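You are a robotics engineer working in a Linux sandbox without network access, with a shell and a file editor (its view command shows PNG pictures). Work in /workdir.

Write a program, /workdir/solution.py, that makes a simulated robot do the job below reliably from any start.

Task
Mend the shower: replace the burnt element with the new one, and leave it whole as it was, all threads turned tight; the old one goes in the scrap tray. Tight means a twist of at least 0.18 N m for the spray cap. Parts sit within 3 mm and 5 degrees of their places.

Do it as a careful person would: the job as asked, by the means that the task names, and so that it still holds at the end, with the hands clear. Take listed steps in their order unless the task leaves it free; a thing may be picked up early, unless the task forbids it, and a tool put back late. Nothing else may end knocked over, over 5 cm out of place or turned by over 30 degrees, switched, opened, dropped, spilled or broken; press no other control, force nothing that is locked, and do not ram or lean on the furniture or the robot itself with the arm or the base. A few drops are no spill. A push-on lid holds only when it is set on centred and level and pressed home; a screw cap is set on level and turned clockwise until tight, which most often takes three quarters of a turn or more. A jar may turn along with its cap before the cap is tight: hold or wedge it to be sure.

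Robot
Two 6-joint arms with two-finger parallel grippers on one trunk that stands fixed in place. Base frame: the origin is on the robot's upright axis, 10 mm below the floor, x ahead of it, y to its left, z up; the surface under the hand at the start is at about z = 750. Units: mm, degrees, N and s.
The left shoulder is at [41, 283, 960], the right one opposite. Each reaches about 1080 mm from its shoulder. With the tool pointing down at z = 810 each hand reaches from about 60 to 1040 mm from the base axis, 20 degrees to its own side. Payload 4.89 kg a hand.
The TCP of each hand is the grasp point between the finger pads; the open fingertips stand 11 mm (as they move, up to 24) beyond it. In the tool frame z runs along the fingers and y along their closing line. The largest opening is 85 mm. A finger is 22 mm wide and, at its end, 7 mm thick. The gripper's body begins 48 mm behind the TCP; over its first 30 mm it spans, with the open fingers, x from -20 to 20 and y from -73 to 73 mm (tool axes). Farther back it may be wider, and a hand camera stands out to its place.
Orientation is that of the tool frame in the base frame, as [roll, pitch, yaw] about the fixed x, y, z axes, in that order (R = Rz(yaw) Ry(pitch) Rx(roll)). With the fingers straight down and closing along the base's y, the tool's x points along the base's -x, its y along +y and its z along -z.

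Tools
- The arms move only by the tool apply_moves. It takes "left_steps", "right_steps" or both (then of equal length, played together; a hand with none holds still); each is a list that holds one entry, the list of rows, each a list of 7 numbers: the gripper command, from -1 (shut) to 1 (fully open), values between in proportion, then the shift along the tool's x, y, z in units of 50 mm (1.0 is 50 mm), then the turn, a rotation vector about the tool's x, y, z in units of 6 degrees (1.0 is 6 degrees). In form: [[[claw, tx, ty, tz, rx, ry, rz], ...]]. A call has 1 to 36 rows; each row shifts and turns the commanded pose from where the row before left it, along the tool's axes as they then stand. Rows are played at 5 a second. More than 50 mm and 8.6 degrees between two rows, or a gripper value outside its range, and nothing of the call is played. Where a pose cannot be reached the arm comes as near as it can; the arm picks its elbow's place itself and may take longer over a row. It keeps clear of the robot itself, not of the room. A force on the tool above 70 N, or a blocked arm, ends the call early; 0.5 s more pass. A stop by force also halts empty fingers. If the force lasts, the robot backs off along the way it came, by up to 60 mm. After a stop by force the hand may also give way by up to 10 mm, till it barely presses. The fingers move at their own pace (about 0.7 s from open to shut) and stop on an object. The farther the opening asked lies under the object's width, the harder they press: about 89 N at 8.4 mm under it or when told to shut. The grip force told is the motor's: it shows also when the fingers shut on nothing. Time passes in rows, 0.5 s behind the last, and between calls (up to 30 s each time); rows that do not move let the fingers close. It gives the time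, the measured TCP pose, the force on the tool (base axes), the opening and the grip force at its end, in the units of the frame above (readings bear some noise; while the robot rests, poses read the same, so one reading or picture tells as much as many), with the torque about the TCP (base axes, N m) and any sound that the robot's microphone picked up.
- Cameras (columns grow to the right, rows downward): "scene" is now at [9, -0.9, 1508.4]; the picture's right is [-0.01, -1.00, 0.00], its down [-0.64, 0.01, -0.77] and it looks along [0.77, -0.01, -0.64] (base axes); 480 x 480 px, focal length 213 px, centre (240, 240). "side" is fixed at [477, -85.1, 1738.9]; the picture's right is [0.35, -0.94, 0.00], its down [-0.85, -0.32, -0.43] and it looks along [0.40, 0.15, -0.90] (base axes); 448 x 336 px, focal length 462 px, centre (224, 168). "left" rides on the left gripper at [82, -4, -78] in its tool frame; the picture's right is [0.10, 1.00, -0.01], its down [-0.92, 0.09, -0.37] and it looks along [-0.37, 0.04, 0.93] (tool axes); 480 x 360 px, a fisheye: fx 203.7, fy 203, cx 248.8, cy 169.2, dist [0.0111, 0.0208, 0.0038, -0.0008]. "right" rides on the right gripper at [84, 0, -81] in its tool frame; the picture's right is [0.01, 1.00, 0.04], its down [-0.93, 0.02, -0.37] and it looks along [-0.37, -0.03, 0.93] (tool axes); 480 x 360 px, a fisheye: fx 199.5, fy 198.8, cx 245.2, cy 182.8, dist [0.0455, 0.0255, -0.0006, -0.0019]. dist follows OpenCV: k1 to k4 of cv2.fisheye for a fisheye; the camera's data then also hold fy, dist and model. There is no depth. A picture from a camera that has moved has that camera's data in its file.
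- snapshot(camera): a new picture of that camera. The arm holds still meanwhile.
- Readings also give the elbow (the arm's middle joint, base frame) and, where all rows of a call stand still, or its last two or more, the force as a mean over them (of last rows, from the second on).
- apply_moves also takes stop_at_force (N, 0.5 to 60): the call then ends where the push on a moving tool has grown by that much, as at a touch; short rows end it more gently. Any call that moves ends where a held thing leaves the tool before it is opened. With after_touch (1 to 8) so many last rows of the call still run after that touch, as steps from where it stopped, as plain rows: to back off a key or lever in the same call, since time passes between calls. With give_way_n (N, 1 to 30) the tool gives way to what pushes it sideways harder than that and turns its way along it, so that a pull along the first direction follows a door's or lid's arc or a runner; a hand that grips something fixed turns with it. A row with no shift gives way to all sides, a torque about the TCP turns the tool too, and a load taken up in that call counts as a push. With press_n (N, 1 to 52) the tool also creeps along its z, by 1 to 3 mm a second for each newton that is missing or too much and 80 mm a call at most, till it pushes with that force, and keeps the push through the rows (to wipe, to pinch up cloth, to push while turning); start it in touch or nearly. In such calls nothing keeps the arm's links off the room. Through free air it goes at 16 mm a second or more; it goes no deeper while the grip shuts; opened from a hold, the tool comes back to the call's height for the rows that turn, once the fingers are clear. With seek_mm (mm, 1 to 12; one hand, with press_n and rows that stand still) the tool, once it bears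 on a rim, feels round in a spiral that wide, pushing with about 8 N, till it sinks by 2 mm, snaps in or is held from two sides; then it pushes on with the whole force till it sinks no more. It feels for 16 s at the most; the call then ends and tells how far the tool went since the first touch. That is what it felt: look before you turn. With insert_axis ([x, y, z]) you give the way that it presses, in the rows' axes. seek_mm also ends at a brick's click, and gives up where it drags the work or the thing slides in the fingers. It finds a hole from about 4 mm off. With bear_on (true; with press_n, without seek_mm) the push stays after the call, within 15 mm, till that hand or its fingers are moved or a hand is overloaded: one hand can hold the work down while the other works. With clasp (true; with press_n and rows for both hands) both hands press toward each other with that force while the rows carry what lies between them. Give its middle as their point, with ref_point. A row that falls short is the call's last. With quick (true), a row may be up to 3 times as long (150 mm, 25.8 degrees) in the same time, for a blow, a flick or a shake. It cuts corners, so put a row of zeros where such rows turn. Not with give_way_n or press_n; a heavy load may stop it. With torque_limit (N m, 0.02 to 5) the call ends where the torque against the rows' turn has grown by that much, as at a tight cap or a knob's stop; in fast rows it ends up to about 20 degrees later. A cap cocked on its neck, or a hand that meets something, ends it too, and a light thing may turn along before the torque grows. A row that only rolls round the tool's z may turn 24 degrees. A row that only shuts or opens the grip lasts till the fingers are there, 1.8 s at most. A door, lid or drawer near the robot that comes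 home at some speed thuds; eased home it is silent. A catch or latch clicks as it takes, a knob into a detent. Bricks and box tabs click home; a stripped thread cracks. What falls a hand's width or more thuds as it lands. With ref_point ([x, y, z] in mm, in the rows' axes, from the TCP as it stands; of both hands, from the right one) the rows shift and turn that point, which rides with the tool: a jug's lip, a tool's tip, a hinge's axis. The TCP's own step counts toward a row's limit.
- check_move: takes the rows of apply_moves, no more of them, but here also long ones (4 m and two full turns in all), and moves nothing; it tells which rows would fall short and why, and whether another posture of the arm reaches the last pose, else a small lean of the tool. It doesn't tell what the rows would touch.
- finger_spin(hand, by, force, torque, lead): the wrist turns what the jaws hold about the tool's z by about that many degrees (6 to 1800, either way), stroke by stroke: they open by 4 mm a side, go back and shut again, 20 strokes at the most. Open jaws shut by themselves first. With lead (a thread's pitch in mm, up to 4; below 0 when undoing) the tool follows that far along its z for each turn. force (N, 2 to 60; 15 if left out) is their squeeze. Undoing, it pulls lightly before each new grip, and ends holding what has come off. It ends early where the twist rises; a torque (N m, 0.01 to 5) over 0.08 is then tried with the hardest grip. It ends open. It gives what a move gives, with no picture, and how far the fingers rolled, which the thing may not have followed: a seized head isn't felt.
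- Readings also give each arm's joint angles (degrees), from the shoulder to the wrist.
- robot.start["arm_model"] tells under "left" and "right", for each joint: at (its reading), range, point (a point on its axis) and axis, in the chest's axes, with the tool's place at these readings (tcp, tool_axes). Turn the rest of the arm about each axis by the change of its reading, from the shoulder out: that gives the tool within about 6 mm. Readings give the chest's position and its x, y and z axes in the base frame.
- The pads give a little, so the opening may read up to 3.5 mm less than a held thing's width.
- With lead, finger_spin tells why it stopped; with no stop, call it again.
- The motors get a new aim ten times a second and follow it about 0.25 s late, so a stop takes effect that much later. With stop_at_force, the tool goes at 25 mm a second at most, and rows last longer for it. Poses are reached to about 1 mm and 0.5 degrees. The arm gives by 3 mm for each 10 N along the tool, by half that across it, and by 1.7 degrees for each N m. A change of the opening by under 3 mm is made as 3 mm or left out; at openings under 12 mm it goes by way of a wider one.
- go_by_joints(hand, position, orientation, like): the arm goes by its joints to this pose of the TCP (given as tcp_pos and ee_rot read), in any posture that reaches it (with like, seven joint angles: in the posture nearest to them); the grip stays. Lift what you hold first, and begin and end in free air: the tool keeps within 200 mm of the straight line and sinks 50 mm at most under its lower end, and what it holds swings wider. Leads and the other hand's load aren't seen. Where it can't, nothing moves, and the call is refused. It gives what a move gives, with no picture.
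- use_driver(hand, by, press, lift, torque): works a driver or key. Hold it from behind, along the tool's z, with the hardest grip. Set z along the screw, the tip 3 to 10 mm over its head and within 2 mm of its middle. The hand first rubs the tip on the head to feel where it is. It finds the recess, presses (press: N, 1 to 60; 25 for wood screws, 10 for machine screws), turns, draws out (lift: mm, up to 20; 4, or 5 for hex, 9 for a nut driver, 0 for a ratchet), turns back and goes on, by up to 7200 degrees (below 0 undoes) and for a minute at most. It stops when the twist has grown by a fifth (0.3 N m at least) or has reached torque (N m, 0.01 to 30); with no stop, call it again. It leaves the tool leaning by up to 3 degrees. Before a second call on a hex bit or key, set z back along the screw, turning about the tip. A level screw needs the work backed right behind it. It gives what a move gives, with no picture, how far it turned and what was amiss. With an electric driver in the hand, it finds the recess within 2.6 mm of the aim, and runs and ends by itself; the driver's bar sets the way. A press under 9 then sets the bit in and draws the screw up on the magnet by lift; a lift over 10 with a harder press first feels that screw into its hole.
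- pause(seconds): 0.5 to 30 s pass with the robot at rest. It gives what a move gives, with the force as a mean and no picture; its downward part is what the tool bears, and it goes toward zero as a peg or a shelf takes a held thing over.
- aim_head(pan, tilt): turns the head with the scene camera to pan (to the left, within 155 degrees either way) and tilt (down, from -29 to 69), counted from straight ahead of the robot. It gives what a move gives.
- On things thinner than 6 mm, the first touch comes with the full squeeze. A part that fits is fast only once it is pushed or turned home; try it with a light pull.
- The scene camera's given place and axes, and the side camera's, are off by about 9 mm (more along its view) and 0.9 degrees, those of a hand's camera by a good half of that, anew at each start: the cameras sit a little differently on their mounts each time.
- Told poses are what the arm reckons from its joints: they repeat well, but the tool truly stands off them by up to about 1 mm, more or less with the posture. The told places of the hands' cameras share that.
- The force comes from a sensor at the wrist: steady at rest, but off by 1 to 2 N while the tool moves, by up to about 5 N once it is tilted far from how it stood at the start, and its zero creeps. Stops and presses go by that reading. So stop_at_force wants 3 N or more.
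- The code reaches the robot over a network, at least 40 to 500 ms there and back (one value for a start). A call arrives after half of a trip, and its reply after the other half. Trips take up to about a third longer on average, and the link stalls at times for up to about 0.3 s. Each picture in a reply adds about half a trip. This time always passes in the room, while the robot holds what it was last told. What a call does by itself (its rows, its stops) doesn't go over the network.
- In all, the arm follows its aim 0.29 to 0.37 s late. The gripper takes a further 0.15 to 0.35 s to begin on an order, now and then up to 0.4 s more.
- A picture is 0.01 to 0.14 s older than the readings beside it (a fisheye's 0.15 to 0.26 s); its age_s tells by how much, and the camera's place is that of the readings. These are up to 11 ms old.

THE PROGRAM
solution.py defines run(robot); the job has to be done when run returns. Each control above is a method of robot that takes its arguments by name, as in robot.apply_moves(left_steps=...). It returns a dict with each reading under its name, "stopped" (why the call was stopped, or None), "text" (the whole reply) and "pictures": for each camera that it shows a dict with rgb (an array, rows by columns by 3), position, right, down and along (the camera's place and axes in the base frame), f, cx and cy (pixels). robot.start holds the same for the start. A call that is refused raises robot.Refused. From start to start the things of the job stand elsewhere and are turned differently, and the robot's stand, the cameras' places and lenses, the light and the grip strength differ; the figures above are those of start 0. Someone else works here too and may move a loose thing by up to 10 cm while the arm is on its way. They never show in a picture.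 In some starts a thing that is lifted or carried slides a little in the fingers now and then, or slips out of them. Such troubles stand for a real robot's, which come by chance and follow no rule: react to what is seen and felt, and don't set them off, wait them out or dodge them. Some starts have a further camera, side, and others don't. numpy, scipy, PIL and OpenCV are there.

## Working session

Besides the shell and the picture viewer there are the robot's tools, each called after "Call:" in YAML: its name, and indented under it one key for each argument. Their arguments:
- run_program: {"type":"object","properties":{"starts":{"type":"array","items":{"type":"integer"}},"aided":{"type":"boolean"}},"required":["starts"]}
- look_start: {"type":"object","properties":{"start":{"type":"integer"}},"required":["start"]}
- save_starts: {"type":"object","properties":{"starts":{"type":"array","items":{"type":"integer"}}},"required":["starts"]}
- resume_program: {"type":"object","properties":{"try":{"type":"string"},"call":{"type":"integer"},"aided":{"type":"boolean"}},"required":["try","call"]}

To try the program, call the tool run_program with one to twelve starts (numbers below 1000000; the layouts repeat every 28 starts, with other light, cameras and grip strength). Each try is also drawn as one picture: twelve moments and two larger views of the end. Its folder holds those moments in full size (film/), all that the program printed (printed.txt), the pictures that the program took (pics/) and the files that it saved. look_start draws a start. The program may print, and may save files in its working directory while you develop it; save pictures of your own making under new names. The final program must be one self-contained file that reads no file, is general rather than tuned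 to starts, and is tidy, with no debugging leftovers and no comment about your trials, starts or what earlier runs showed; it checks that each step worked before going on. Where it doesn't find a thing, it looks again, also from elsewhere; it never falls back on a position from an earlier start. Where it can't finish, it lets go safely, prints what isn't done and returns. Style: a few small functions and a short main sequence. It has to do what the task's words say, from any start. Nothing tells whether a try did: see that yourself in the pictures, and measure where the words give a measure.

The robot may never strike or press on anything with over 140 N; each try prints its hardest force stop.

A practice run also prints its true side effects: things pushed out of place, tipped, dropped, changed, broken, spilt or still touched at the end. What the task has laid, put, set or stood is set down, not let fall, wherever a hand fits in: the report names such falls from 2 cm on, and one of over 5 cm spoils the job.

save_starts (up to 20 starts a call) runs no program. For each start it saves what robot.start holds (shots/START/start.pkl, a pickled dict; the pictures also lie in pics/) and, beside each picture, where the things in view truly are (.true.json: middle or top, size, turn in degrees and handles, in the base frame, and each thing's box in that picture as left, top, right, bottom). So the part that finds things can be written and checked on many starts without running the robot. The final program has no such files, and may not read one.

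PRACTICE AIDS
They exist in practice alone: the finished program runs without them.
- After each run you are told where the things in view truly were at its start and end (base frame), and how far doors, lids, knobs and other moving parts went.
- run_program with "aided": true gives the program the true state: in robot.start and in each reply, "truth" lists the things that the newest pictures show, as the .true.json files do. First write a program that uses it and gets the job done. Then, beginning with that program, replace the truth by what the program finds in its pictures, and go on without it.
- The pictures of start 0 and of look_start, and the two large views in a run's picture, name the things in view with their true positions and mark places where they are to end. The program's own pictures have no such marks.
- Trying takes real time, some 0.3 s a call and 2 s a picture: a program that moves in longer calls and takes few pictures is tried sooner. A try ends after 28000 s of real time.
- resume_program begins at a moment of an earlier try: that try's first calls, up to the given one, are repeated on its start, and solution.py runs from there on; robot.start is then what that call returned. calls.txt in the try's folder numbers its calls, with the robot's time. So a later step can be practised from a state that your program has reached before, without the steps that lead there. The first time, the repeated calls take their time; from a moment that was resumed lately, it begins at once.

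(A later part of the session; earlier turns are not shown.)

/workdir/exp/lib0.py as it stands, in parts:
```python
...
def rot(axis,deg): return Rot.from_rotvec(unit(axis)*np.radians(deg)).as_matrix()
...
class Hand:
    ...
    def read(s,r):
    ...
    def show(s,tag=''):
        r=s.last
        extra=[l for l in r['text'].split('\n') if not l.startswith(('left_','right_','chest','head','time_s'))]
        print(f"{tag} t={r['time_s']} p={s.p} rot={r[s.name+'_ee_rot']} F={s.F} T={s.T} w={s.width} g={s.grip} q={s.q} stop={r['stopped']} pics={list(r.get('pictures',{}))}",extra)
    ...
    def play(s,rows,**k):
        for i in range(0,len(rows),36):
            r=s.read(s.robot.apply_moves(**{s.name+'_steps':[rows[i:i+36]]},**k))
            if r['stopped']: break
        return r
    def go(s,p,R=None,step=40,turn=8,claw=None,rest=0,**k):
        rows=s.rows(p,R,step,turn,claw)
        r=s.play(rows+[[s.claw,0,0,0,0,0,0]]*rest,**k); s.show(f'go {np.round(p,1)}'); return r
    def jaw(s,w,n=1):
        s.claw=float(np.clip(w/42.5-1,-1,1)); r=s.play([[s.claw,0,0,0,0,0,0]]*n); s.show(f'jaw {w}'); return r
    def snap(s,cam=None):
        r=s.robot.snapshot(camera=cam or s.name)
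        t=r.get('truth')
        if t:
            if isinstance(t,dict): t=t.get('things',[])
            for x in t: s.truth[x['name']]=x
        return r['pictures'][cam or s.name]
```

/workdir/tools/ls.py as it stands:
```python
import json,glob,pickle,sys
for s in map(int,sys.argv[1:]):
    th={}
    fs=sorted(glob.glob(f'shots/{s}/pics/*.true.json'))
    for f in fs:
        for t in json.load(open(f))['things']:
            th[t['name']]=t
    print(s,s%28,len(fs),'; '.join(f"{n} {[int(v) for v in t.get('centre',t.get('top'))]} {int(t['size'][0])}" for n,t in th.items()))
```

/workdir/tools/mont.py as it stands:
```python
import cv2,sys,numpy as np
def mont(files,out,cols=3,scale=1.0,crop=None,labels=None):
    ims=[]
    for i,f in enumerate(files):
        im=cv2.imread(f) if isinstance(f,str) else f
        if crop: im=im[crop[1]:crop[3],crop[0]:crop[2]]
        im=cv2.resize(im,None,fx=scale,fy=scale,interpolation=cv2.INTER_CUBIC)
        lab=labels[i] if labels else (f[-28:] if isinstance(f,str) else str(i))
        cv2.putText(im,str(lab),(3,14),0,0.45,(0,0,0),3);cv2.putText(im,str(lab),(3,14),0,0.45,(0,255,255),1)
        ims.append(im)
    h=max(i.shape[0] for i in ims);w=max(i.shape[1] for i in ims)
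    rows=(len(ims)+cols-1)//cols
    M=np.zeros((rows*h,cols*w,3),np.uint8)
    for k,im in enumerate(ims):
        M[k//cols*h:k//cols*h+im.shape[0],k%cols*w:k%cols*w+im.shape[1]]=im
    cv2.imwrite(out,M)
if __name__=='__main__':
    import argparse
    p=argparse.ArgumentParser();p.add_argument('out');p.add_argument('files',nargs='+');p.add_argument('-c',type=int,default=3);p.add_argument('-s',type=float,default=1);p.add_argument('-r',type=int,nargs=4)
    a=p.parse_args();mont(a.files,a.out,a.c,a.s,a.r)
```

View /workdir/v/a.png

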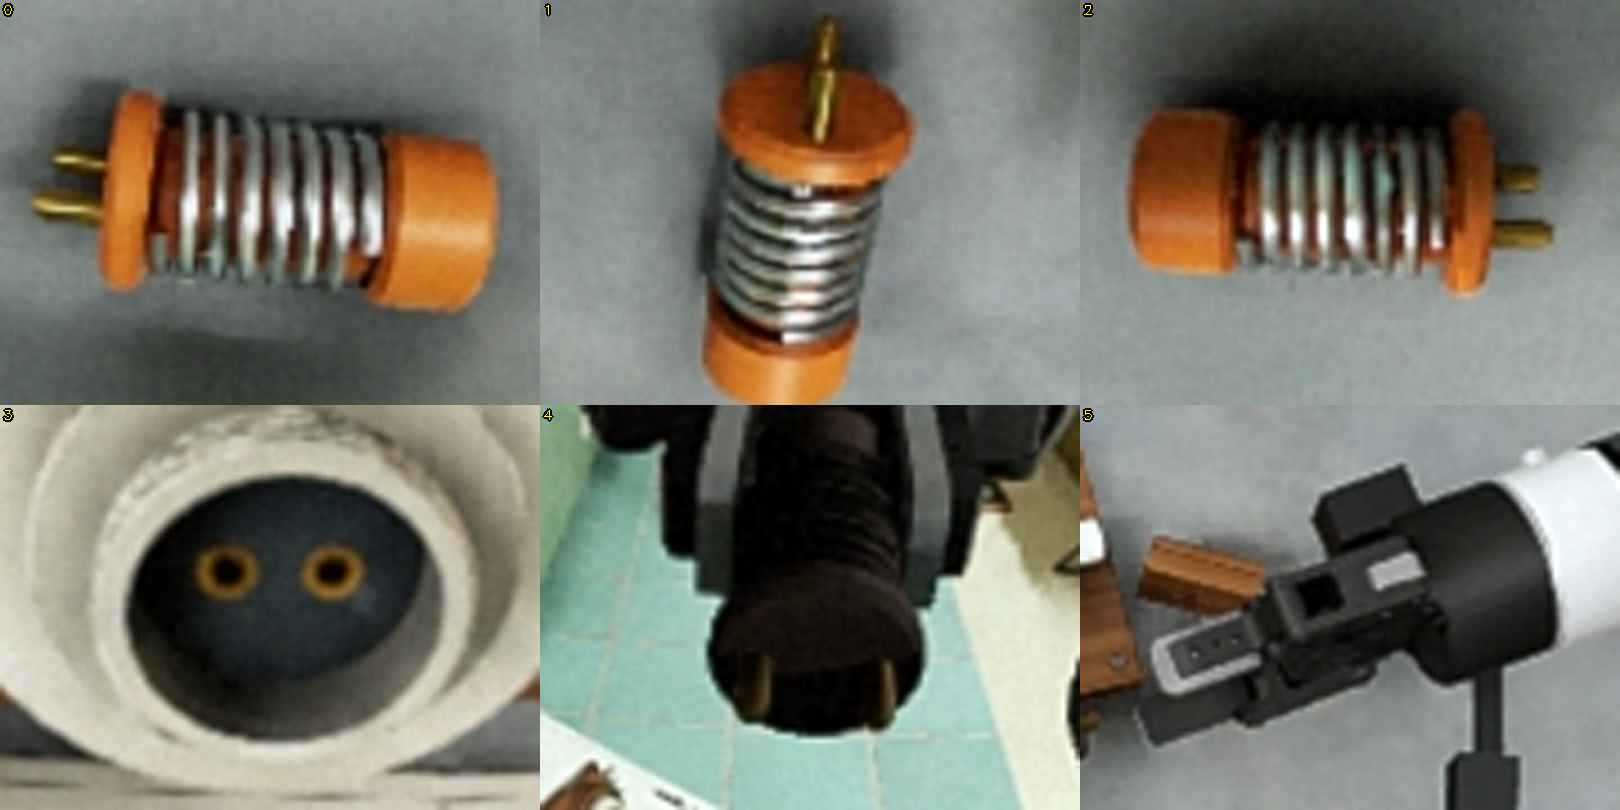

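```bash
cd /workdir; mkdir -p src
cat > src/a_geom.py <<'E'
"""Mend the electric shower: open it, swap the heating element, close it again."""
import itertools

import cv2
import numpy as np
from scipy import ndimage
from scipy.optimize import least_squares
from scipy.spatial.transform import Rotation

X, Y, Z = np.eye(3)
norm = np.linalg.norm


class Trouble(Exception):
    """A step did not work."""


# ---------------------------------------------------------------- geometry

def unit(v):
    v = np.asarray(v, float)
    return v / np.maximum(norm(v, axis=-1, keepdims=True), 1e-9)


def turn(axis, degrees):
    return Rotation.from_rotvec(unit(axis) * np.radians(degrees)).as_matrix()


def heading(v):
    return np.degrees(np.arctan2(v[1], v[0]))


def level(degrees):
    return turn(Z, degrees) @ X


def wrap(angle, period=360.):
    return (angle + period / 2) % period - period / 2


def down(yaw=0., lean=0., toward=0.):
    """Tool axes with the fingers down, their tips leant toward a heading."""
    return turn(level(toward - 90), lean) @ turn(Z, yaw) @ np.diag([-1., 1., -1.])


def frame(x, z):
    """Tool axes with the given z and an x as near as can be to the given one."""
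    y = unit(np.cross(z, x))
    return np.column_stack([np.cross(y, unit(z)), y, unit(z)])


def at_height(p, z):
    return np.array([p[0], p[1], z], float)


def between(a, b, step=40., swing=8.):
    """The poses that lead from pose a (left out) to pose b."""
    spin = Rotation.from_matrix(a[1].T @ b[1]).as_rotvec()
    n = int(max(norm(b[0] - a[0]) / step, np.degrees(norm(spin)) / swing)) + 1
    t = np.arange(1, n + 1)[:, None] / n
    return a[0] + t * (b[0] - a[0]), a[1] @ Rotation.from_rotvec(t * spin).as_matrix()


def arm_posture(side, p, R):
    """Elbow-up postures for tool poses (side: 1 left, -1 right).

    Gives the slack (negative out of reach or beyond a joint's range), the corner
    points of the links and the joint angles."""
    base = np.array([60., 420. * side, 960.])
    tx, tz = R[:, :, 0], R[:, :, 2]
    wrist3 = p - 242 * tz
    d = wrist3 - base
    far = np.maximum(norm(d[:, :2], axis=1), 135)
    pan = np.arctan2(d[:, 1], d[:, 0]) + side * np.arcsin(134 / far)
    u = np.column_stack([np.cos(pan), np.sin(pan), 0 * pan])
    v = np.cross(Z, u)
    a = unit(np.cross(tz, v))
    wrist2 = wrist3 - 100 * a
    out, up = np.sum((wrist2 - base) * u, 1), wrist2[:, 2] - base[2]
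    span = np.hypot(out, up)
    bend = np.arccos(np.clip((span ** 2 - 425 ** 2 - 392.2 ** 2) / (2 * 425 * 392.2), -1, 1))
    lift = np.arctan2(out, up) - np.arctan2(392.2 * np.sin(bend), 425 + 392.2 * np.cos(bend))
    elbow = base + 425 * (np.sin(lift)[:, None] * u + np.cos(lift)[:, None] * Z)
    pitch = lift + bend + np.arctan2(a[:, 2], np.sum(a * u, 1))
    sway = np.arccos(np.clip(-side * np.sum(tz * v, 1), -1, 1))
    roll = side * np.arctan2(np.sum(np.cross(a, tx) * tz, 1), -np.sum(a * tx, 1))
    q = np.degrees(np.column_stack([-side * pan, lift, bend, pitch, sway, roll]))
    slack = np.min([816.5 - span, 150 - q[:, 2], 150 - abs(q[:, 3] - 103), 70 - abs(q[:, 4] - 90),
                    171 - abs(q[:, 5]), far - 260], axis=0)
    links = np.stack([base - 138 * side * v, elbow - 138 * side * v, elbow,
                      wrist2 + 134 * side * v, wrist2, wrist3], axis=1)
    return slack, links, q
E
python3 - <<'E'
exec(open('src/a_geom.py').read())
def t(side,p,e,q):
    R=Rotation.from_euler('xyz',e,degrees=True).as_matrix()
    s,l,qq=arm_posture(side,np.array([p],float),R[None]); print(s.round(1),qq.round(1),q,l[0,2].round())
t(1,[890,10,860.9],[-179.7,10,179.9],[18.7,66.5,30.4,106.5,92.9,18.4])
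t(1,[852.1,9.7,859.6],[179.9,0,-119.9],[18.7,67.0,26.6,93.5,90.0,78.8])
t(-1,[780,-316.2,794.5],[-179.6,.2,-89.9],[-2.5,44.1,81.8,126.3,89.8,-92.5])
t(-1,[852.1,10.3,921.4],[-179.9,.1,-179.8],[20.0,74.4,2.4,76.9,90.1,19.8])
t(1,[852.5,10.8,940.1],[-179.7,-.4,-165.3],[18.5,69.0,10.7,79.5,89.5,33.2])
print(down(0,20,0)[:,2],down(0,20,90)[:,2])
# V configuration
for side in (1,-1):
  for xs in (1,-1):
    z=unit([0,-side,-1]); zo=unit([0,side,-1])
    for nm,x in (('cross',xs*zo),('axial',xs*X)):
        s,l,qq=arm_posture(side,np.array([[560,0,1000.]]),frame(x,z)[None]); print(side,nm,xs,s.round(),qq.round(),l[0,3:].round().tolist())
E
```

```text
[28.] [[ 18.7  66.4  30.5 106.5  92.9  18.4]] [18.7, 66.5, 30.4, 106.5, 92.9, 18.4] [ 429.  295. 1130.]
[21.4] [[18.7 66.9 26.7 93.5 90.  78.8]] [18.7, 67.0, 26.6, 93.5, 90.0, 78.8] [ 430.  294. 1127.]
[68.2] [[ -2.5  44.   81.8 126.3  89.8 -92.6]] [-2.5, 44.1, 81.8, 126.3, 89.8, -92.5] [ 355. -433. 1266.]
[-0.4] [[20.  74.2  2.9 77.1 90.1 19.8]] [20.0, 74.4, 2.4, 76.9, 90.1, 19.8] [ 444. -280. 1076.]
[3.3] [[18.5 68.7 11.4 79.9 89.5 33.2]] [18.5, 69.0, 10.7, 79.5, 89.5, 33.2] [ 435.  294. 1115.]
[ 3.42020143e-01  7.59437276e-17 -9.39692621e-01] [ 0.          0.34202014 -0.93969262]
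1 cross 1 [26.] [[ 13.  16. 108. 136.  46. -72.]] [[494.0, 323.0, 1150.0], [465.0, 192.0, 1150.0], [560.0, 171.0, 1171.0]]
1 axial 1 [9.] [[  13.   16.  108.  136.   46. -162.]] [[494.0, 323.0, 1150.0], [465.0, 192.0, 1150.0], [560.0, 171.0, 1171.0]]
1 cross -1 [26.] [[ 13.  16. 108. 136.  46. 108.]] [[494.0, 323.0, 1150.0], [465.0, 192.0, 1150.0], [560.0, 171.0, 1171.0]]
1 axial -1 [26.] [[ 13.  16. 108. 136.  46.  18.]] [[494.0, 323.0, 1150.0], [465.0, 192.0, 1150.0], [560.0, 171.0, 1171.0]]
-1 cross 1 [26.] [[ 13.  16. 108. 136.  46. -72.]] [[494.0, -323.0, 1150.0], [465.0, -192.0, 1150.0], [560.0, -171.0, 1171.0]]
-1 axial 1 [9.] [[  13.   16.  108.  136.   46. -162.]] [[494.0, -323.0, 1150.0], [465.0, -192.0, 1150.0], [560.0, -171.0, 1171.0]]
-1 cross -1 [26.] [[ 13.  16. 108. 136.  46. 108.]] [[494.0, -323.0, 1150.0], [465.0, -192.0, 1150.0], [560.0, -171.0, 1171.0]]
-1 axial -1 [26.] [[ 13.  16. 108. 136.  46.  18.]] [[494.0, -323.0, 1150.0], [465.0, -192.0, 1150.0], [560.0, -171.0, 1171.0]]
```

```bash
cd /workdir; python3 - <<'E'
s=open('exp/lib0.py').read()
s=s.replace("""if not l.startswith(('left_','right_','chest','head','time_s'))]""","""if not l.startswith(('left_','right_','chest','head ','time_s','left joints','right joints','hardest','stops so','stopped in'))]""")
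s=s.replace(""" q={s.q} stop={r['stopped']} pics={list(r.get('pictures',{}))}\"""",""" stop={str(r['stopped'])[:70]}\"""")
s+='''
np.set_printoptions(suppress=True)
def frame(x,z):
    y=unit(np.cross(z,x)); return np.column_stack([np.cross(y,unit(z)),y,unit(z)])
def tr(h,name,cam=None):
    h.snap(cam); t=h.truth.get(name); print('   TRUE',name,t and (t['centre'],t['yaw'],t['tilt'],t['foot_top_z'])); return t
'''
open('exp/lib0.py','w').write(s)
E
cat > exp/e5.py <<'E'
def run(robot):
    R=Hand(robot,'right'); L=Hand(robot,'left')
    L.go([852,10,920],down()); L.go([600,300,1100],down())
    R.read(robot.go_by_joints(hand='right',position=[650,-300,1100],orientation=[180,0,180],like=[0,20,0,80,100,90,0])); R.show()
    el=np.array([780,-316,759.]); Rg=frame(-rot(Z,86)@X,-Z)
    R.go(el+[0,0,80],Rg,claw=0.2); R.go(el+[0,0,14],Rg,step=15); R.go(el+[0,0,14],Rg)
    R.jaw(17); tr(R,'new element')
    R.go(el+[0,0,80],Rg,step=15); tr(R,'new element')
    H=np.array([560,0,1000.]); zl=unit([0,-1,-1]); zr=unit([0,1,-1])
    Rr=frame(zl,zr); Rl=frame(-X,zl)
    R.go([650,-200,1000],Rg); R.go(H-12*zr,Rr); R.go(H-12*zr,Rr)
    L.go(H-120*zl,Rl,claw=0.2); tr(L,'new element'); R.snap()
    L.go(H-60*zl,Rl,step=15); L.go(H-37*zl,Rl,step=5,stop_at_force=5); tr(L,'new element'); R.snap(); L.snap('scene')
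    L.jaw(30); L.jaw(0,2); R.show()
    R.jaw(60); tr(L,'new element'); R.snap()
    R.go(H-100*zr,Rr,step=15); R.snap()
    R.go([550,-300,1100],down(0))
    L.go([700,100,1000],down(0)); tr(L,'new element')
    L.go([852,10,920],down(0)); tr(L,'new element')
E
cat exp/lib0.py exp/e5.py > solution.py
```

```text
(no output)
```

Call:
resume_program:
  try: "006_start3"
  call: 131
  aided: true

```text
start 3: the program ran to its end; ended at 280 s after 33 calls; force stops 0; side effects: es new is still touched; picture: runs/008_start3/film.png
truly, at the start (base frame, mm): new element middle [780.0, -316.0, 759.0], turned 86.0 degrees; spray cap middle [852.0, 10.0, 851.0], turned -96.0 degrees; scrap top [870.0, 285.0, 751.0], turned -106.0 degrees; hair cream tub middle [647.0, 473.0, 822.0], turned 177.0 degrees
truly, at the end (base frame, mm): heating cup middle [701.0, 79.0, 774.0], turned -97.0 degrees; new element middle [853.0, 10.0, 881.0], turned -91.0 degrees; spray cap middle [700.0, 200.0, 778.0], turned -104.0 degrees; burnt element middle [887.0, 296.0, 764.0], turned -110.0 degrees; scrap top [870.0, 285.0, 751.0], turned -106.0 degrees; leaflet middle [1060.0, 97.0, 875.0], turned -100.0 degrees; wooden block middle [803.0, -177.0, 772.0], turned -127.0 degrees; scrap tray middle [870.0, 285.0, 763.0], turned -106.0 degrees
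 0.0, -93.9] F=[ 0.5 -0.6 -0.4] T=[ 0.08  0.06 -0.02] w=22.0 g=33.5 stop=None []
   TRUE new element ([780.0, -316.0, 824.0], 97.0, 92, [810.0, 838.0])
go [ 650 -200 1000] t=257.2 p=[ 649.7 -200.6  999.9] rot=[180.0, -0.1, -93.9] F=[0.9 0.2 0. ] T=[0.   0.13 0.01] w=22.0 g=33.5 stop=None []
go [ 560.    -8.5 1008.5] t=259.1 p=[ 560.1   -9.3 1010.2] rot=[-180.0, 45.3, -90.2] F=[-0.1  0.4  0.5] T=[-0.13  0.03  0.01] w=22.0 g=33.4 stop=None []
go [ 560.    -8.5 1008.5] t=259.9 p=[ 560.3   -8.2 1008.2] rot=[179.9, 45.3, -90.2] F=[0.  0.2 0.7] T=[-0.14  0.04  0.03] w=22.0 g=33.5 stop=None []
go [ 560.    84.9 1084.9] t=261.8 p=[ 559.8   84.9 1084. ] rot=[-135.4, -0.2, -179.9] F=[ 0.6 -2.   2.6] T=[ 0.49  0.05 -0.08] w=51.1 g=0.1 stop=None []
   TRUE new element ([560.0, 2.0, 998.0], -91.0, 47, [969.0, 1027.0])
go [ 560.    42.4 1042.4] t=264.3 p=[ 560.5   42.  1042.3] rot=[-134.8, 0.2, -179.9] F=[ 0.8 -2.   2.9] T=[ 0.52  0.06 -0.09] w=51.1 g=0.0 stop=None []
go [ 560.    26.2 1026.2] t=265.9 p=[ 560.    26.5 1026.1] rot=[-134.8, 0.2, -180.0] F=[ 0.8 -1.9  3. ] T=[ 0.51  0.07 -0.09] w=51.1 g=0.0 stop=None []
   TRUE new element ([560.0, 2.0, 998.0], -91.0, 47, [969.0, 1027.0])
jaw 30 t=267.4 p=[ 560.1   26.5 1026.3] rot=[-134.9, -0.3, -179.9] F=[ 0.7 -1.7  2.8] T=[ 0.49  0.03 -0.07] w=30.1 g=0.0 stop=None []
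jaw 0 t=269.1 p=[ 560.4   27.9 1025.5] rot=[-134.9, -0.4, -179.6] F=[2.2 1.8 2.9] T=[0.35 0.1  0.4 ] w=23.2 g=93.6 stop=None []
 t=259.9 p=[ 560.3   -8.2 1008.2] rot=[179.9, 45.3, -90.2] F=[0.  0.2 0.7] T=[-0.14  0.04  0.03] w=22.0 g=33.5 stop=None []
jaw 60 t=271.4 p=[ 560.6  -10.7 1010.3] rot=[180.0, 45.1, -89.9] F=[-0.1  1.6  0.1] T=[-0.2   0.07  0.01] w=60.5 g=0.4 stop=None []
   TRUE new element ([560.0, -1.0, 1000.0], -91.0, 47, [971.0, 1029.0])
go [ 560.   -70.7 1070.7] t=273.4 p=[ 559.6  -67.3 1068.9] rot=[-179.9, 44.8, -90.0] F=[-0.4  1.2  0. ] T=[-0.16  0.05 -0.01] w=60.5 g=0.2 stop=None []
go [ 550 -300 1100] t=276.8 p=[ 550.5 -300.1 1099.8] rot=[-180.0, 0.1, -179.9] F=[ 0.6 -0.4 -0.9] T=[0.07 0.08 0.02] w=60.5 g=0.1 stop=None []
go [ 700  100 1000] t=278.6 p=[ 700.2   97.2 1002.3] rot=[179.9, 0.4, 179.3] F=[-0.2 -0.3  0.5] T=[ 0.03 -0.02  0.  ] w=23.2 g=93.5 stop=None []
   TRUE new element ([701.0, 97.0, 964.0], -92.0, 2, [935.0, 993.0])
go [852  10 920] t=280.4 p=[851.8  10.3 919.6] rot=[-179.9, -0.1, -179.7] F=[-0.2 -0.1 -0.2] T=[ 0.   -0.02 -0.01] w=23.2 g=93.3 stop=None []
   TRUE new element ([853.0, 9.0, 881.0], -91.0, 2, [852.0, 911.0])
```

```bash
cd /workdir; r=runs/008_start3; head -9 $r/printed.txt | cut -c1-220; tail -1 $r/calls.txt; python3 tools/mont.py v/a.png $(ls $r/pics/*.png | tail -12| sed -n '2p;3p;4p;5p;6p;9p;10p;12p') -c 4 -s 1
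```

```text
go [852  10 920] t=240.2 p=[852.3   9.7 918.8] rot=[179.9, 0.3, 179.8] F=[ 0.6 -0.2  0.4] T=[0.04 0.09 0.  ] w=85.1 g=0.1 stop=None []
go [ 600  300 1100] t=243.9 p=[ 600.   298.7 1101.7] rot=[-179.9, -0.1, -179.7] F=[0.  0.1 0.3] T=[-0.03 -0.01  0.  ] w=85.1 g=0.0 stop=None []
 t=246.5 p=[ 650.2 -300.2 1100.1] rot=[179.7, 0.1, 179.9] F=[-0.2  0.7 -0.3] T=[-0.09 -0.03  0.02] w=84.8 g=0.0 stop=None []
go [ 780. -316.  839.] t=249.3 p=[ 779.7 -316.4  839.2] rot=[-180.0, -0.5, -93.7] F=[ 0.2 -0.3  0.3] T=[0.05 0.01 0.04] w=50.8 g=0.1 stop=None []
go [ 780. -316.  773.] t=251.0 p=[ 779.6 -315.9  773.2] rot=[-179.9, 0.0, -93.9] F=[-0.1 -0.1 -0.3] T=[ 0.02 -0.02  0.01] w=50.8 g=0.1 stop=None []
go [ 780. -316.  773.] t=251.9 p=[ 779.5 -315.9  773.3] rot=[-179.9, 0.0, -94.4] F=[-0.6  0.2 -0.2] T=[-0.03 -0.1   0.01] w=50.8 g=0.1 stop=None []
jaw 17 t=253.5 p=[ 780.7 -315.9  773.6] rot=[-179.9, 0.0, -94.4] F=[-0.3  0.2  0.2] T=[-0.02 -0.06  0.  ] w=22.0 g=33.4 stop=None []
   TRUE new element ([781.0, -317.0, 759.0], 108.0, 92, [745.0, 774.0])
go [ 780. -316.  839.] t=255.3 p=[ 779.9 -316.   838.1] rot=[179.7, 0.0, -93.9] F=[ 0.5 -0.6 -0.4] T=[ 0.08  0.06 -0.02] w=22.0 g=33.5 stop=None []
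164 280.4 s snapshot
```

View /workdir/v/a.png

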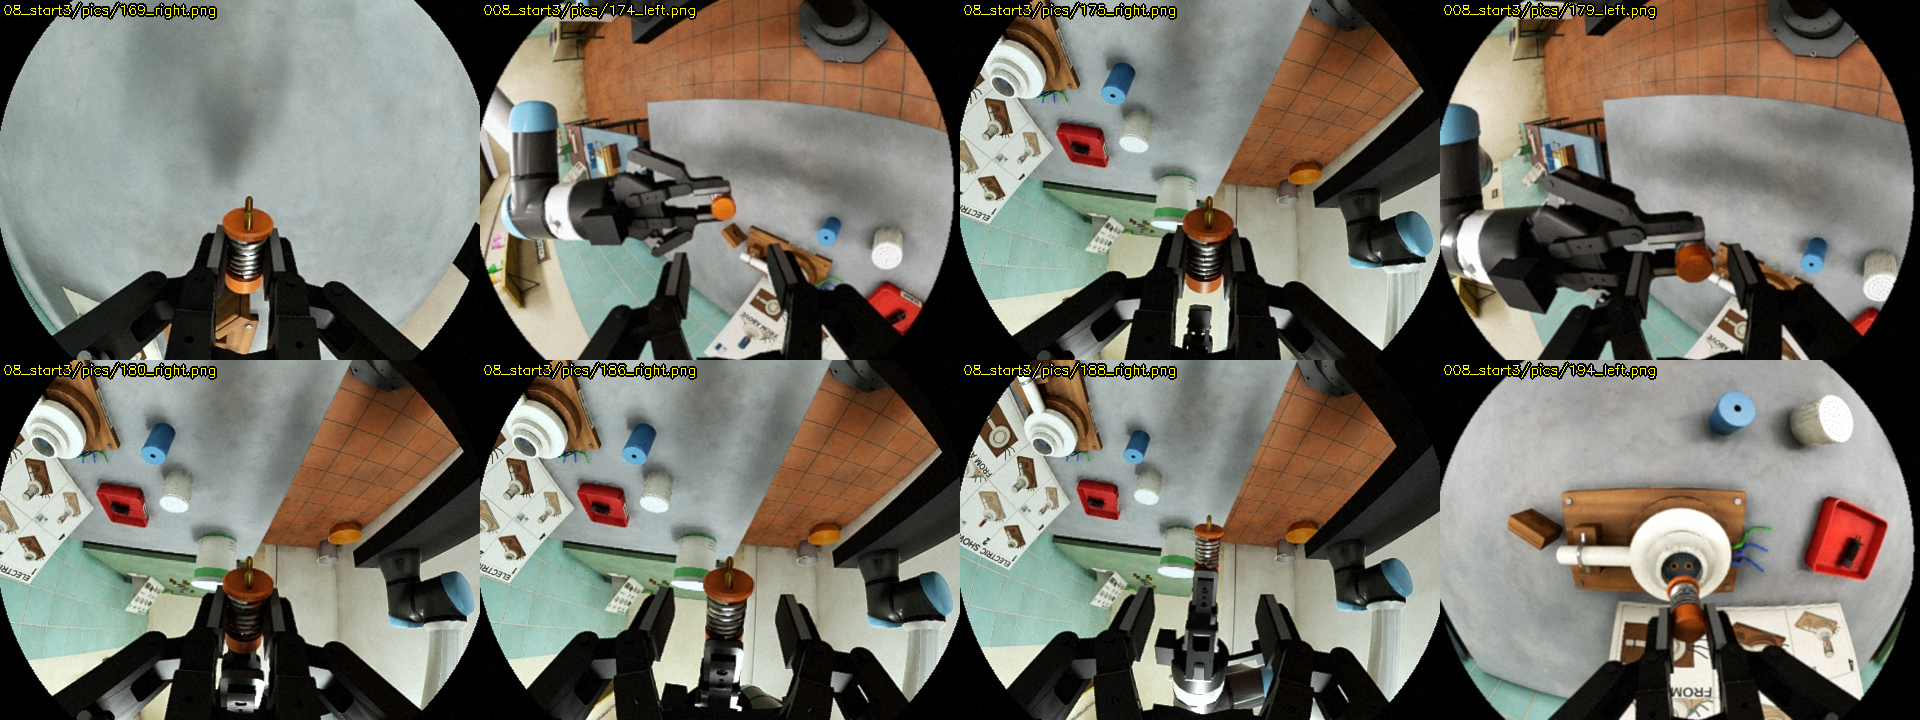

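```bash
cd /workdir; cat > exp/e6.py <<'E'
def run(robot):
    R=Hand(robot,'right'); L=Hand(robot,'left')
    show=Hand.show; Hand.show=lambda s,t='':None
    R0=rot(X,2)@down(-5)
    L.go([851,10,895],R0,step=10); L.go([851,10,895],R0); show(L); tr(L,'new element')
    for dx,dy,da in [(4,0,0),(3,0,0),(2,0,0),(1,0,0),(-1,0,0),(-2,0,0),(-3,0,0),(0,3,0),(0,2,0),(0,1,0),(0,-1,0),(0,-2,0),(0,-3,0),(0,0,25),(0,0,15),(0,0,10),(0,0,-10),(0,0,-15),(0,0,0)]:
        Rr=rot(Z,da)@R0
        L.go([*L.p[:2],894],step=8)
        L.go([851+dx,10+dy,894],Rr); L.go([851+dx,10+dy,894],Rr); p0=L.p
        L.go(L.p-[0,0,22],step=2,stop_at_force=5); show(L,f'{dx,dy,da} from {p0}')
    tr(L,'new element')
    for i in range(9):
        L.go(L.p-[0,0,2],step=1,rest=2); show(L)
        if L.F[2]>45: break
    tr(L,'new element')
E
cat exp/lib0.py exp/e6.py > solution.py
```

```text
(no output)
```

Call:
resume_program:
  try: "008_start3"
  call: 164
  aided: true

```text
start 3: the program ran to its end; ended at 387 s after 90 calls; force stops 0; side effects: es new is still touched; picture: runs/009_start3/film.png
truly, at the start (base frame, mm): new element middle [780.0, -316.0, 759.0], turned 86.0 degrees; spray cap middle [852.0, 10.0, 851.0], turned -96.0 degrees; scrap top [870.0, 285.0, 751.0], turned -106.0 degrees; hair cream tub middle [647.0, 473.0, 822.0], turned 177.0 degrees
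truly, at the end (base frame, mm): heating cup middle [701.0, 79.0, 774.0], turned -97.0 degrees; new element middle [852.0, 10.0, 840.0], turned -99.0 degrees; spray cap middle [700.0, 200.0, 778.0], turned -104.0 degrees; burnt element middle [887.0, 296.0, 764.0], turned -110.0 degrees; scrap top [870.0, 285.0, 751.0], turned -106.0 degrees; wooden block middle [803.0, -177.0, 772.0], turned -127.0 degrees; leaflet middle [1060.0, 97.0, 875.0], turned -100.0 degrees; scrap tray middle [870.0, 285.0, 763.0], turned -106.0 degrees
0.2 -0.4  0.3] T=[0.05 0.04 0.  ] w=23.2 g=93.5 stop=stopped in row 8 (left hand): the force on the tool changed by as much []
(0, 0, 15) from [850.8   9.8 894.3] t=354.7 p=[851.2   9.8 886.6] rot=[178.3, 0.0, -170.0] F=[-0.3 -0.2  1.3] T=[ 0.01 -0.01  0.  ] w=23.2 g=93.4 stop=stopped in row 7 (left hand): the force on the tool changed by as much []
(0, 0, 10) from [850.9  10.  894.1] t=359.3 p=[851.2   9.9 886.6] rot=[177.9, 0.0, -174.9] F=[-0.5 -0.2  1.1] T=[ 0.   -0.05  0.  ] w=23.2 g=94.0 stop=stopped in row 7 (left hand): the force on the tool changed by as much []
(0, 0, -10) from [851.1   9.7 894. ] t=364.3 p=[851.3  10.  886.2] rot=[178.3, -0.3, 164.7] F=[0.2 0.  0.4] T=[-0.02  0.03 -0.01] w=23.2 g=93.9 stop=stopped in row 7 (left hand): the force on the tool changed by as much []
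(0, 0, -15) from [851.2  10.1 894.2] t=368.9 p=[850.3  10.2 886.5] rot=[177.8, 0.2, 159.9] F=[0.  0.2 1.1] T=[-0.04  0.03 -0.01] w=23.2 g=93.2 stop=stopped in row 7 (left hand): the force on the tool changed by as much []
(0, 0, 0) from [850.5  10.  894. ] t=373.7 p=[850.9   9.9 886.1] rot=[177.9, -0.2, 175.3] F=[ 0.2 -0.2  0.3] T=[-0.05  0.04 -0.01] w=23.2 g=94.3 stop=stopped in row 7 (left hand): the force on the tool changed by as much []
   TRUE new element ([852.0, 11.0, 848.0], -99.0, 1, [819.0, 877.0])
 t=375.2 p=[850.4   9.3 884.6] rot=[178.1, -0.3, 175.3] F=[-1.7 -1.5  1.7] T=[-0.15  0.09  0.02] w=23.2 g=93.8 stop=None []
 t=376.7 p=[850.3   9.4 881.8] rot=[178.2, -0.4, 175.3] F=[-2.1 -2.6  0.9] T=[-0.2   0.22  0.02] w=23.2 g=93.9 stop=None []
 t=378.1 p=[850.5   9.3 879.7] rot=[178.2, -0.5, 175.3] F=[-2.7 -3.1  0.6] T=[-0.13  0.21  0.02] w=23.2 g=93.7 stop=None []
 t=379.6 p=[850.4   9.3 878.7] rot=[178.2, -0.4, 175.3] F=[-3.1 -2.8  2.1] T=[-0.14  0.23  0.03] w=23.2 g=93.9 stop=None []
 t=381.1 p=[850.4   9.3 878.6] rot=[178.3, -0.4, 175.3] F=[-3.5 -2.6  5.7] T=[-0.13  0.29  0.03] w=23.2 g=93.5 stop=None []
 t=382.5 p=[850.3   9.4 878.6] rot=[178.3, -0.4, 175.3] F=[-3.7 -2.3  9. ] T=[-0.15  0.31  0.04] w=23.2 g=94.0 stop=None []
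 t=384.0 p=[850.3   9.4 878.5] rot=[178.3, -0.3, 175.3] F=[-4.3 -2.1 12.6] T=[-0.15  0.3   0.03] w=23.2 g=93.7 stop=None []
 t=385.4 p=[850.3   9.4 878.5] rot=[178.3, -0.3, 175.4] F=[-4.8 -1.7 15.9] T=[-0.17  0.31  0.03] w=23.2 g=93.8 stop=None []
 t=386.9 p=[850.2   9.4 878.5] rot=[178.3, -0.2, 175.4] F=[-4.4 -1.9 19.5] T=[-0.15  0.39  0.04] w=23.2 g=94.1 stop=None []
   TRUE new element ([852.0, 10.0, 840.0], -99.0, 1, [811.0, 869.0])
```

```bash
cd /workdir; r=runs/$(ls runs | tail -1); cat $r/printed.txt | sed 's/ w=.*stop=/ /; s/stopped in row.*by /touch /' | cut -c1-200; tail -1 $r/calls.txt
```

```text
 t=283.1 p=[850.6   9.5 894.5] rot=[178.2, -0.5, 175.0] F=[0.3 0.5 0.1] T=[-0.07  0.06  0.  ] None []
   TRUE new element ([852.0, 10.0, 856.0], -99.0, 0, [827.0, 885.0])
(4, 0, 0) from [855.8   9.9 894. ] t=287.8 p=[855.8  10.3 886.4] rot=[177.7, 0.1, 175.0] F=[ 0.2 -0.1  1.1] T=[0.   0.06 0.  ] touch as much []
(3, 0, 0) from [853.9  10.6 894.2] t=292.3 p=[853.8  10.7 886.5] rot=[178.2, -0.5, 175.0] F=[-0.1  0.2  0.5] T=[-0.03  0.   -0.01] touch as much []
(2, 0, 0) from [853.4   9.6 893.8] t=297.1 p=[853.4  10.  886.5] rot=[178.2, -0.3, 175.0] F=[-0.2  0.1  0.3] T=[-0.02 -0.04 -0.01] touch as much []
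(1, 0, 0) from [852.3  10.  894.5] t=301.7 p=[851.9  10.2 886.4] rot=[177.8, 0.2, 175.0] F=[0.  0.1 0.3] T=[-0.02  0.02 -0.01] touch as much []
(-1, 0, 0) from [850.   10.8 893.5] t=306.8 p=[850.    9.6 878.7] rot=[177.8, -0.3, 175.0] F=[-0.2 -0.5  1.3] T=[-0.02  0.03  0.  ] touch as muc []
(-2, 0, 0) from [849.2  10.2 894. ] t=312.2 p=[849.9  10.1 878.7] rot=[178.2, -0.3, 175.0] F=[ 0.2 -0.2  0.6] T=[-0.01  0.01  0.  ] touch as muc []
(-3, 0, 0) from [847.1   9.4 893.6] t=317.0 p=[847.3   9.4 886.4] rot=[178.2, -0.3, 175.0] F=[-0.2  0.3  0.4] T=[-0.04 -0.03  0.  ] touch as much []
(0, 3, 0) from [851.2  13.1 893.7] t=321.5 p=[851.1  12.7 886.4] rot=[178.2, -0.3, 175.0] F=[0.3 0.2 0.3] T=[-0.04  0.06 -0.01] touch as much []
(0, 2, 0) from [850.9  11.8 893.7] t=326.0 p=[851.2  11.8 886.5] rot=[177.7, -0.3, 175.0] F=[0.  0.2 0.6] T=[-0.03  0.02 -0.02] touch as much []
(0, 1, 0) from [851.3  11.  894.8] t=330.6 p=[851.1  10.9 886.4] rot=[178.2, -0.3, 175.0] F=[0.1 0.2 0.1] T=[-0.02  0.03  0.  ] touch as much []
(0, -1, 0) from [850.9   8.7 893.7] t=335.1 p=[851.1   9.  886.2] rot=[178.2, 0.2, 175.0] F=[ 0.4 -0.1  1.3] T=[ 0.01  0.09 -0.02] touch as much []
(0, -2, 0) from [851.1   7.7 894. ] t=339.8 p=[851.1   8.  886.3] rot=[177.7, -0.3, 175.0] F=[0.  0.  0.6] T=[-0.01  0.02  0.  ] touch as much []
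(0, -3, 0) from [850.9   6.8 894. ] t=344.6 p=[850.9   6.7 886.7] rot=[178.1, 0.0, 175.0] F=[-0.1  0.   0.6] T=[-0.02  0.   -0.01] touch as much []
(0, 0, 25) from [850.9  10.2 893.8] t=349.9 p=[850.9   9.9 886.5] rot=[178.3, -0.2, -160.1] F=[ 0.2 -0.4  0.3] T=[0.05 0.04 0.  ] touch as much []
(0, 0, 15) from [850.8   9.8 894.3] t=354.7 p=[851.2   9.8 886.6] rot=[178.3, 0.0, -170.0] F=[-0.3 -0.2  1.3] T=[ 0.01 -0.01  0.  ] touch as much []
(0, 0, 10) from [850.9  10.  894.1] t=359.3 p=[851.2   9.9 886.6] rot=[177.9, 0.0, -174.9] F=[-0.5 -0.2  1.1] T=[ 0.   -0.05  0.  ] touch as much []
(0, 0, -10) from [851.1   9.7 894. ] t=364.3 p=[851.3  10.  886.2] rot=[178.3, -0.3, 164.7] F=[0.2 0.  0.4] T=[-0.02  0.03 -0.01] touch as much []
(0, 0, -15) from [851.2  10.1 894.2] t=368.9 p=[850.3  10.2 886.5] rot=[177.8, 0.2, 159.9] F=[0.  0.2 1.1] T=[-0.04  0.03 -0.01] touch as much []
(0, 0, 0) from [850.5  10.  894. ] t=373.7 p=[850.9   9.9 886.1] rot=[177.9, -0.2, 175.3] F=[ 0.2 -0.2  0.3] T=[-0.05  0.04 -0.01] touch as much []
   TRUE new element ([852.0, 11.0, 848.0], -99.0, 1, [819.0, 877.0])
 t=375.2 p=[850.4   9.3 884.6] rot=[178.1, -0.3, 175.3] F=[-1.7 -1.5  1.7] T=[-0.15  0.09  0.02] None []
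 t=376.7 p=[850.3   9.4 881.8] rot=[178.2, -0.4, 175.3] F=[-2.1 -2.6  0.9] T=[-0.2   0.22  0.02] None []
 t=378.1 p=[850.5   9.3 879.7] rot=[178.2, -0.5, 175.3] F=[-2.7 -3.1  0.6] T=[-0.13  0.21  0.02] None []
 t=379.6 p=[850.4   9.3 878.7] rot=[178.2, -0.4, 175.3] F=[-3.1 -2.8  2.1] T=[-0.14  0.23  0.03] None []
 t=381.1 p=[850.4   9.3 878.6] rot=[178.3, -0.4, 175.3] F=[-3.5 -2.6  5.7] T=[-0.13  0.29  0.03] None []
 t=382.5 p=[850.3   9.4 878.6] rot=[178.3, -0.4, 175.3] F=[-3.7 -2.3  9. ] T=[-0.15  0.31  0.04] None []
 t=384.0 p=[850.3   9.4 878.5] rot=[178.3, -0.3, 175.3] F=[-4.3 -2.1 12.6] T=[-0.15  0.3   0.03] None []
 t=385.4 p=[850.3   9.4 878.5] rot=[178.3, -0.3, 175.4] F=[-4.8 -1.7 15.9] T=[-0.17  0.31  0.03] None []
 t=386.9 p=[850.2   9.4 878.5] rot=[178.3, -0.2, 175.4] F=[-4.4 -1.9 19.5] T=[-0.15  0.39  0.04] None []
   TRUE new element ([852.0, 10.0, 840.0], -99.0, 1, [811.0, 869.0])
254 386.9 s snapshot
```

```bash
cd /workdir; cat > exp/e7.py <<'E'
def run(robot):
    R=Hand(robot,'right'); L=Hand(robot,'left')
    show=Hand.show; Hand.show=lambda s,t='':None
    R0=rot(X,2)@down(-2)
    L.go(L.p+[0,0,24],step=5)
    L.go([852,11.5,892],R0,step=10); L.go([852,11.5,892],R0); L.go(L.p-[0,0,22],step=2,stop_at_force=4); show(L,'touch')
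    r=L.play([[-1,0,0,0,0,0,0]]*10,press_n=10,seek_mm=4); show(L,'seek'); print(r['stopped']); tr(L,'new element')
    r=L.play([[-1,0,0,0,0,0,0]]*10,press_n=25); show(L,'press25')
    r=L.play([[-1,0,0,0,0,0,0]]*10,press_n=45); show(L,'press45'); tr(L,'new element')
    L.go(L.p+[0,0,3],step=1,rest=3); show(L,'pull')
    L.go(L.p-[0,0,3],step=1,rest=3); show(L,'back')
    L.jaw(60); L.go([852,10,920],down()); tr(L,'new element')
    L.go([700.6,79.5,900],down(),claw=1); L.go([700.6,79.5,790],down(),step=25); L.go([700.6,79.5,790],down()); L.jaw(34); show(L,'cup')
    L.go([700,80,930],down(),step=25); L.go([852,10,930],down()); L.go([853.5,10,920],down()); 
    L.go([853.5,10,855],step=3,stop_at_force=4); show(L,'cup down'); tr(L,'heating cup')
    for d in ([1,0,0],[-1,0,0],[0,1,0],[0,-1,0]):
        L.go([852,10,880],down(),step=10); L.go([852,10,865],down(),step=3,stop_at_force=4)
        L.go(L.p+6*np.array(d),step=.5,stop_at_force=3); show(L,f'side {d}')
    L.go([852,10,865],down(),step=10);L.go([852,10,855],step=2,stop_at_force=4); show(L,'cup down')
    L.jaw(70); L.go([852,10,920],down()); tr(L,'heating cup')
    L.go([700.3,200,900],down(),claw=1); L.go([700.3,200,792],down(),step=25); L.go([700.3,200,792],down()); L.jaw(50); show(L,'cap')
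    L.go([700,200,935],down(),step=25); L.go([852,10,935],down(60)); L.go([852,10,925],down(60));
    L.go([852,10,860],step=3,stop_at_force=4); show(L,'cap down'); tr(L,'spray cap')
    for k in range(9):
        r=L.play([[L.claw,0,0,0,0,0,1]]*20,press_n=5,torque_limit=0.3); show(L,f'stroke {k}'); tr(L,'spray cap')
        if r['stopped']: break
        L.jaw(66); L.play([[L.claw,0,0,0,0,0,-4]]*5); L.jaw(50); show(L,'regrip')
    print(r['text'])
E
cat exp/lib0.py exp/e7.py > solution.py
```

```text
(no output)
```

Call:
resume_program:
  try: "009_start3"
  call: 254
  aided: true

```text
start 3: the program ran to its end; ended at 523 s after 76 calls; force stops 0; side effects: es cap is still touched; picture: runs/010_start3/film.png
truly, at the start (base frame, mm): new element middle [780.0, -316.0, 759.0], turned 86.0 degrees; spray cap middle [852.0, 10.0, 851.0], turned -96.0 degrees; scrap top [870.0, 285.0, 751.0], turned -106.0 degrees; hair cream tub middle [647.0, 473.0, 822.0], turned 177.0 degrees
truly, at the end (base frame, mm): heating cup middle [652.0, 113.0, 766.0], turned -15.0 degrees; spray cap middle [852.0, 10.0, 851.0], turned -1.0 degrees; burnt element middle [887.0, 296.0, 764.0], turned -110.0 degrees; scrap top [870.0, 285.0, 751.0], turned -106.0 degrees; wooden block middle [803.0, -177.0, 772.0], turned -127.0 degrees; leaflet middle [1060.0, 97.0, 875.0], turned -100.0 degrees; scrap tray middle [870.0, 285.0, 763.0], turned -106.0 degrees
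67.8] rot=[-179.9, 0.3, 120.5] F=[-5.3  3.3  4.4] T=[-0.28  0.06  0.02] w=54.0 g=28.0 stop=None []
   TRUE spray cap ([852.0, 10.0, 855.0], 76.0, 0, [823.0, 886.0])
regrip t=491.1 p=[851.2  10.2 866.5] rot=[179.7, 0.2, -119.5] F=[-3.5  1.1  2.4] T=[ 0.02  0.03 -0.01] w=54.4 g=29.7 stop=None []
stroke 2 t=495.7 p=[851.3  10.3 865.4] rot=[179.9, 0.2, 120.4] F=[-5.5  2.3  5.6] T=[-0.23  0.04  0.01] w=54.4 g=29.8 stop=None []
   TRUE spray cap ([852.0, 10.0, 854.0], -44.0, 0, [822.0, 885.0])
regrip t=500.4 p=[851.9  10.9 862.9] rot=[179.5, 0.3, -119.7] F=[-2.9  1.9  1.2] T=[ 0.04  0.02 -0.02] w=53.6 g=24.5 stop=None []
stroke 3 t=505.1 p=[851.7   9.7 861.8] rot=[179.8, 0.2, 120.4] F=[-1.1  0.4  4.9] T=[0.05 0.04 0.01] w=53.6 g=25.1 stop=None []
   TRUE spray cap ([852.0, 10.0, 852.0], -164.0, 0, [821.0, 884.0])
regrip t=509.7 p=[851.3  10.3 860.2] rot=[180.0, 0.2, -119.9] F=[-2.4  1.2  2.1] T=[ 0.11 -0.01 -0.02] w=53.6 g=27.0 stop=None []
stroke 4 t=514.4 p=[851.2  10.  859.2] rot=[-179.8, 0.2, 120.4] F=[-5.7  3.   5.9] T=[-0.29  0.02  0.02] w=53.6 g=27.3 stop=None []
   TRUE spray cap ([852.0, 10.0, 851.0], 76.0, 0, [820.0, 883.0])
regrip t=519.1 p=[851.4  10.5 857.1] rot=[179.8, 0.0, -119.5] F=[-3.1  1.7  1.5] T=[ 0.    0.02 -0.01] w=53.6 g=27.8 stop=None []
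stroke 5 t=522.6 p=[851.5  10.2 856.7] rot=[179.9, 0.0, 164.0] F=[-0.9 -0.1  0.6] T=[ 0.01 -0.05  0.03] w=53.6 g=28.5 stop=stopped in row 14 (left hand): the torque grew by the amount asked; th []
   TRUE spray cap ([852.0, 10.0, 851.0], -1.0, 0, [820.0, 882.0])
time_s: 522.6
left_tcp_pos: [851.5, 10.2, 856.7]
left_ee_rot: [179.9, 0.0, 164.0]
left_contact_force: [-0.9, -0.1, 0.6]
left_torque: [0.01, -0.05, 0.03]
left_gripper_width: 53.6
left_grasp_force: 28.5
left_joint angles: [18.8, 66.7, 0.0, 27.6, 94.3, 90.1, 2.7]
left_elbow: [427.1, 288.2, 1128.0]
right_tcp_pos: [550.4, -300.1, 1100.0]
right_ee_rot: [-180.0, 0.2, -179.9]
right_contact_force: [-0.3, 0.7, -0.5]
right_torque: [-0.09, -0.05, 0.01]
right_gripper_width: 60.5
right_grasp_force: 0.1
right_joint angles: [-1.7, -0.5, 0.0, 96.9, 96.5, 90.0, -1.8]
right_elbow: [56.1, -413.0, 1385.1]
left joints allow a turn about the tool's z of: [170.0, -170.0]
chest position: [-0.0, 0.0, 960.2]
chest axes: [[1.0, 0.0, 0.0], [0.0, 1.0, 0.0], [0.0, 0.0, 1.0]]
head pan, tilt: [-8.1, 47.5]
hardest press of base, trunk or arm so far: 58 N
stops so far: 1
stopped in row 14 (left hand): the torque grew by the amount asked; the commanded pose is now the measured one
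```

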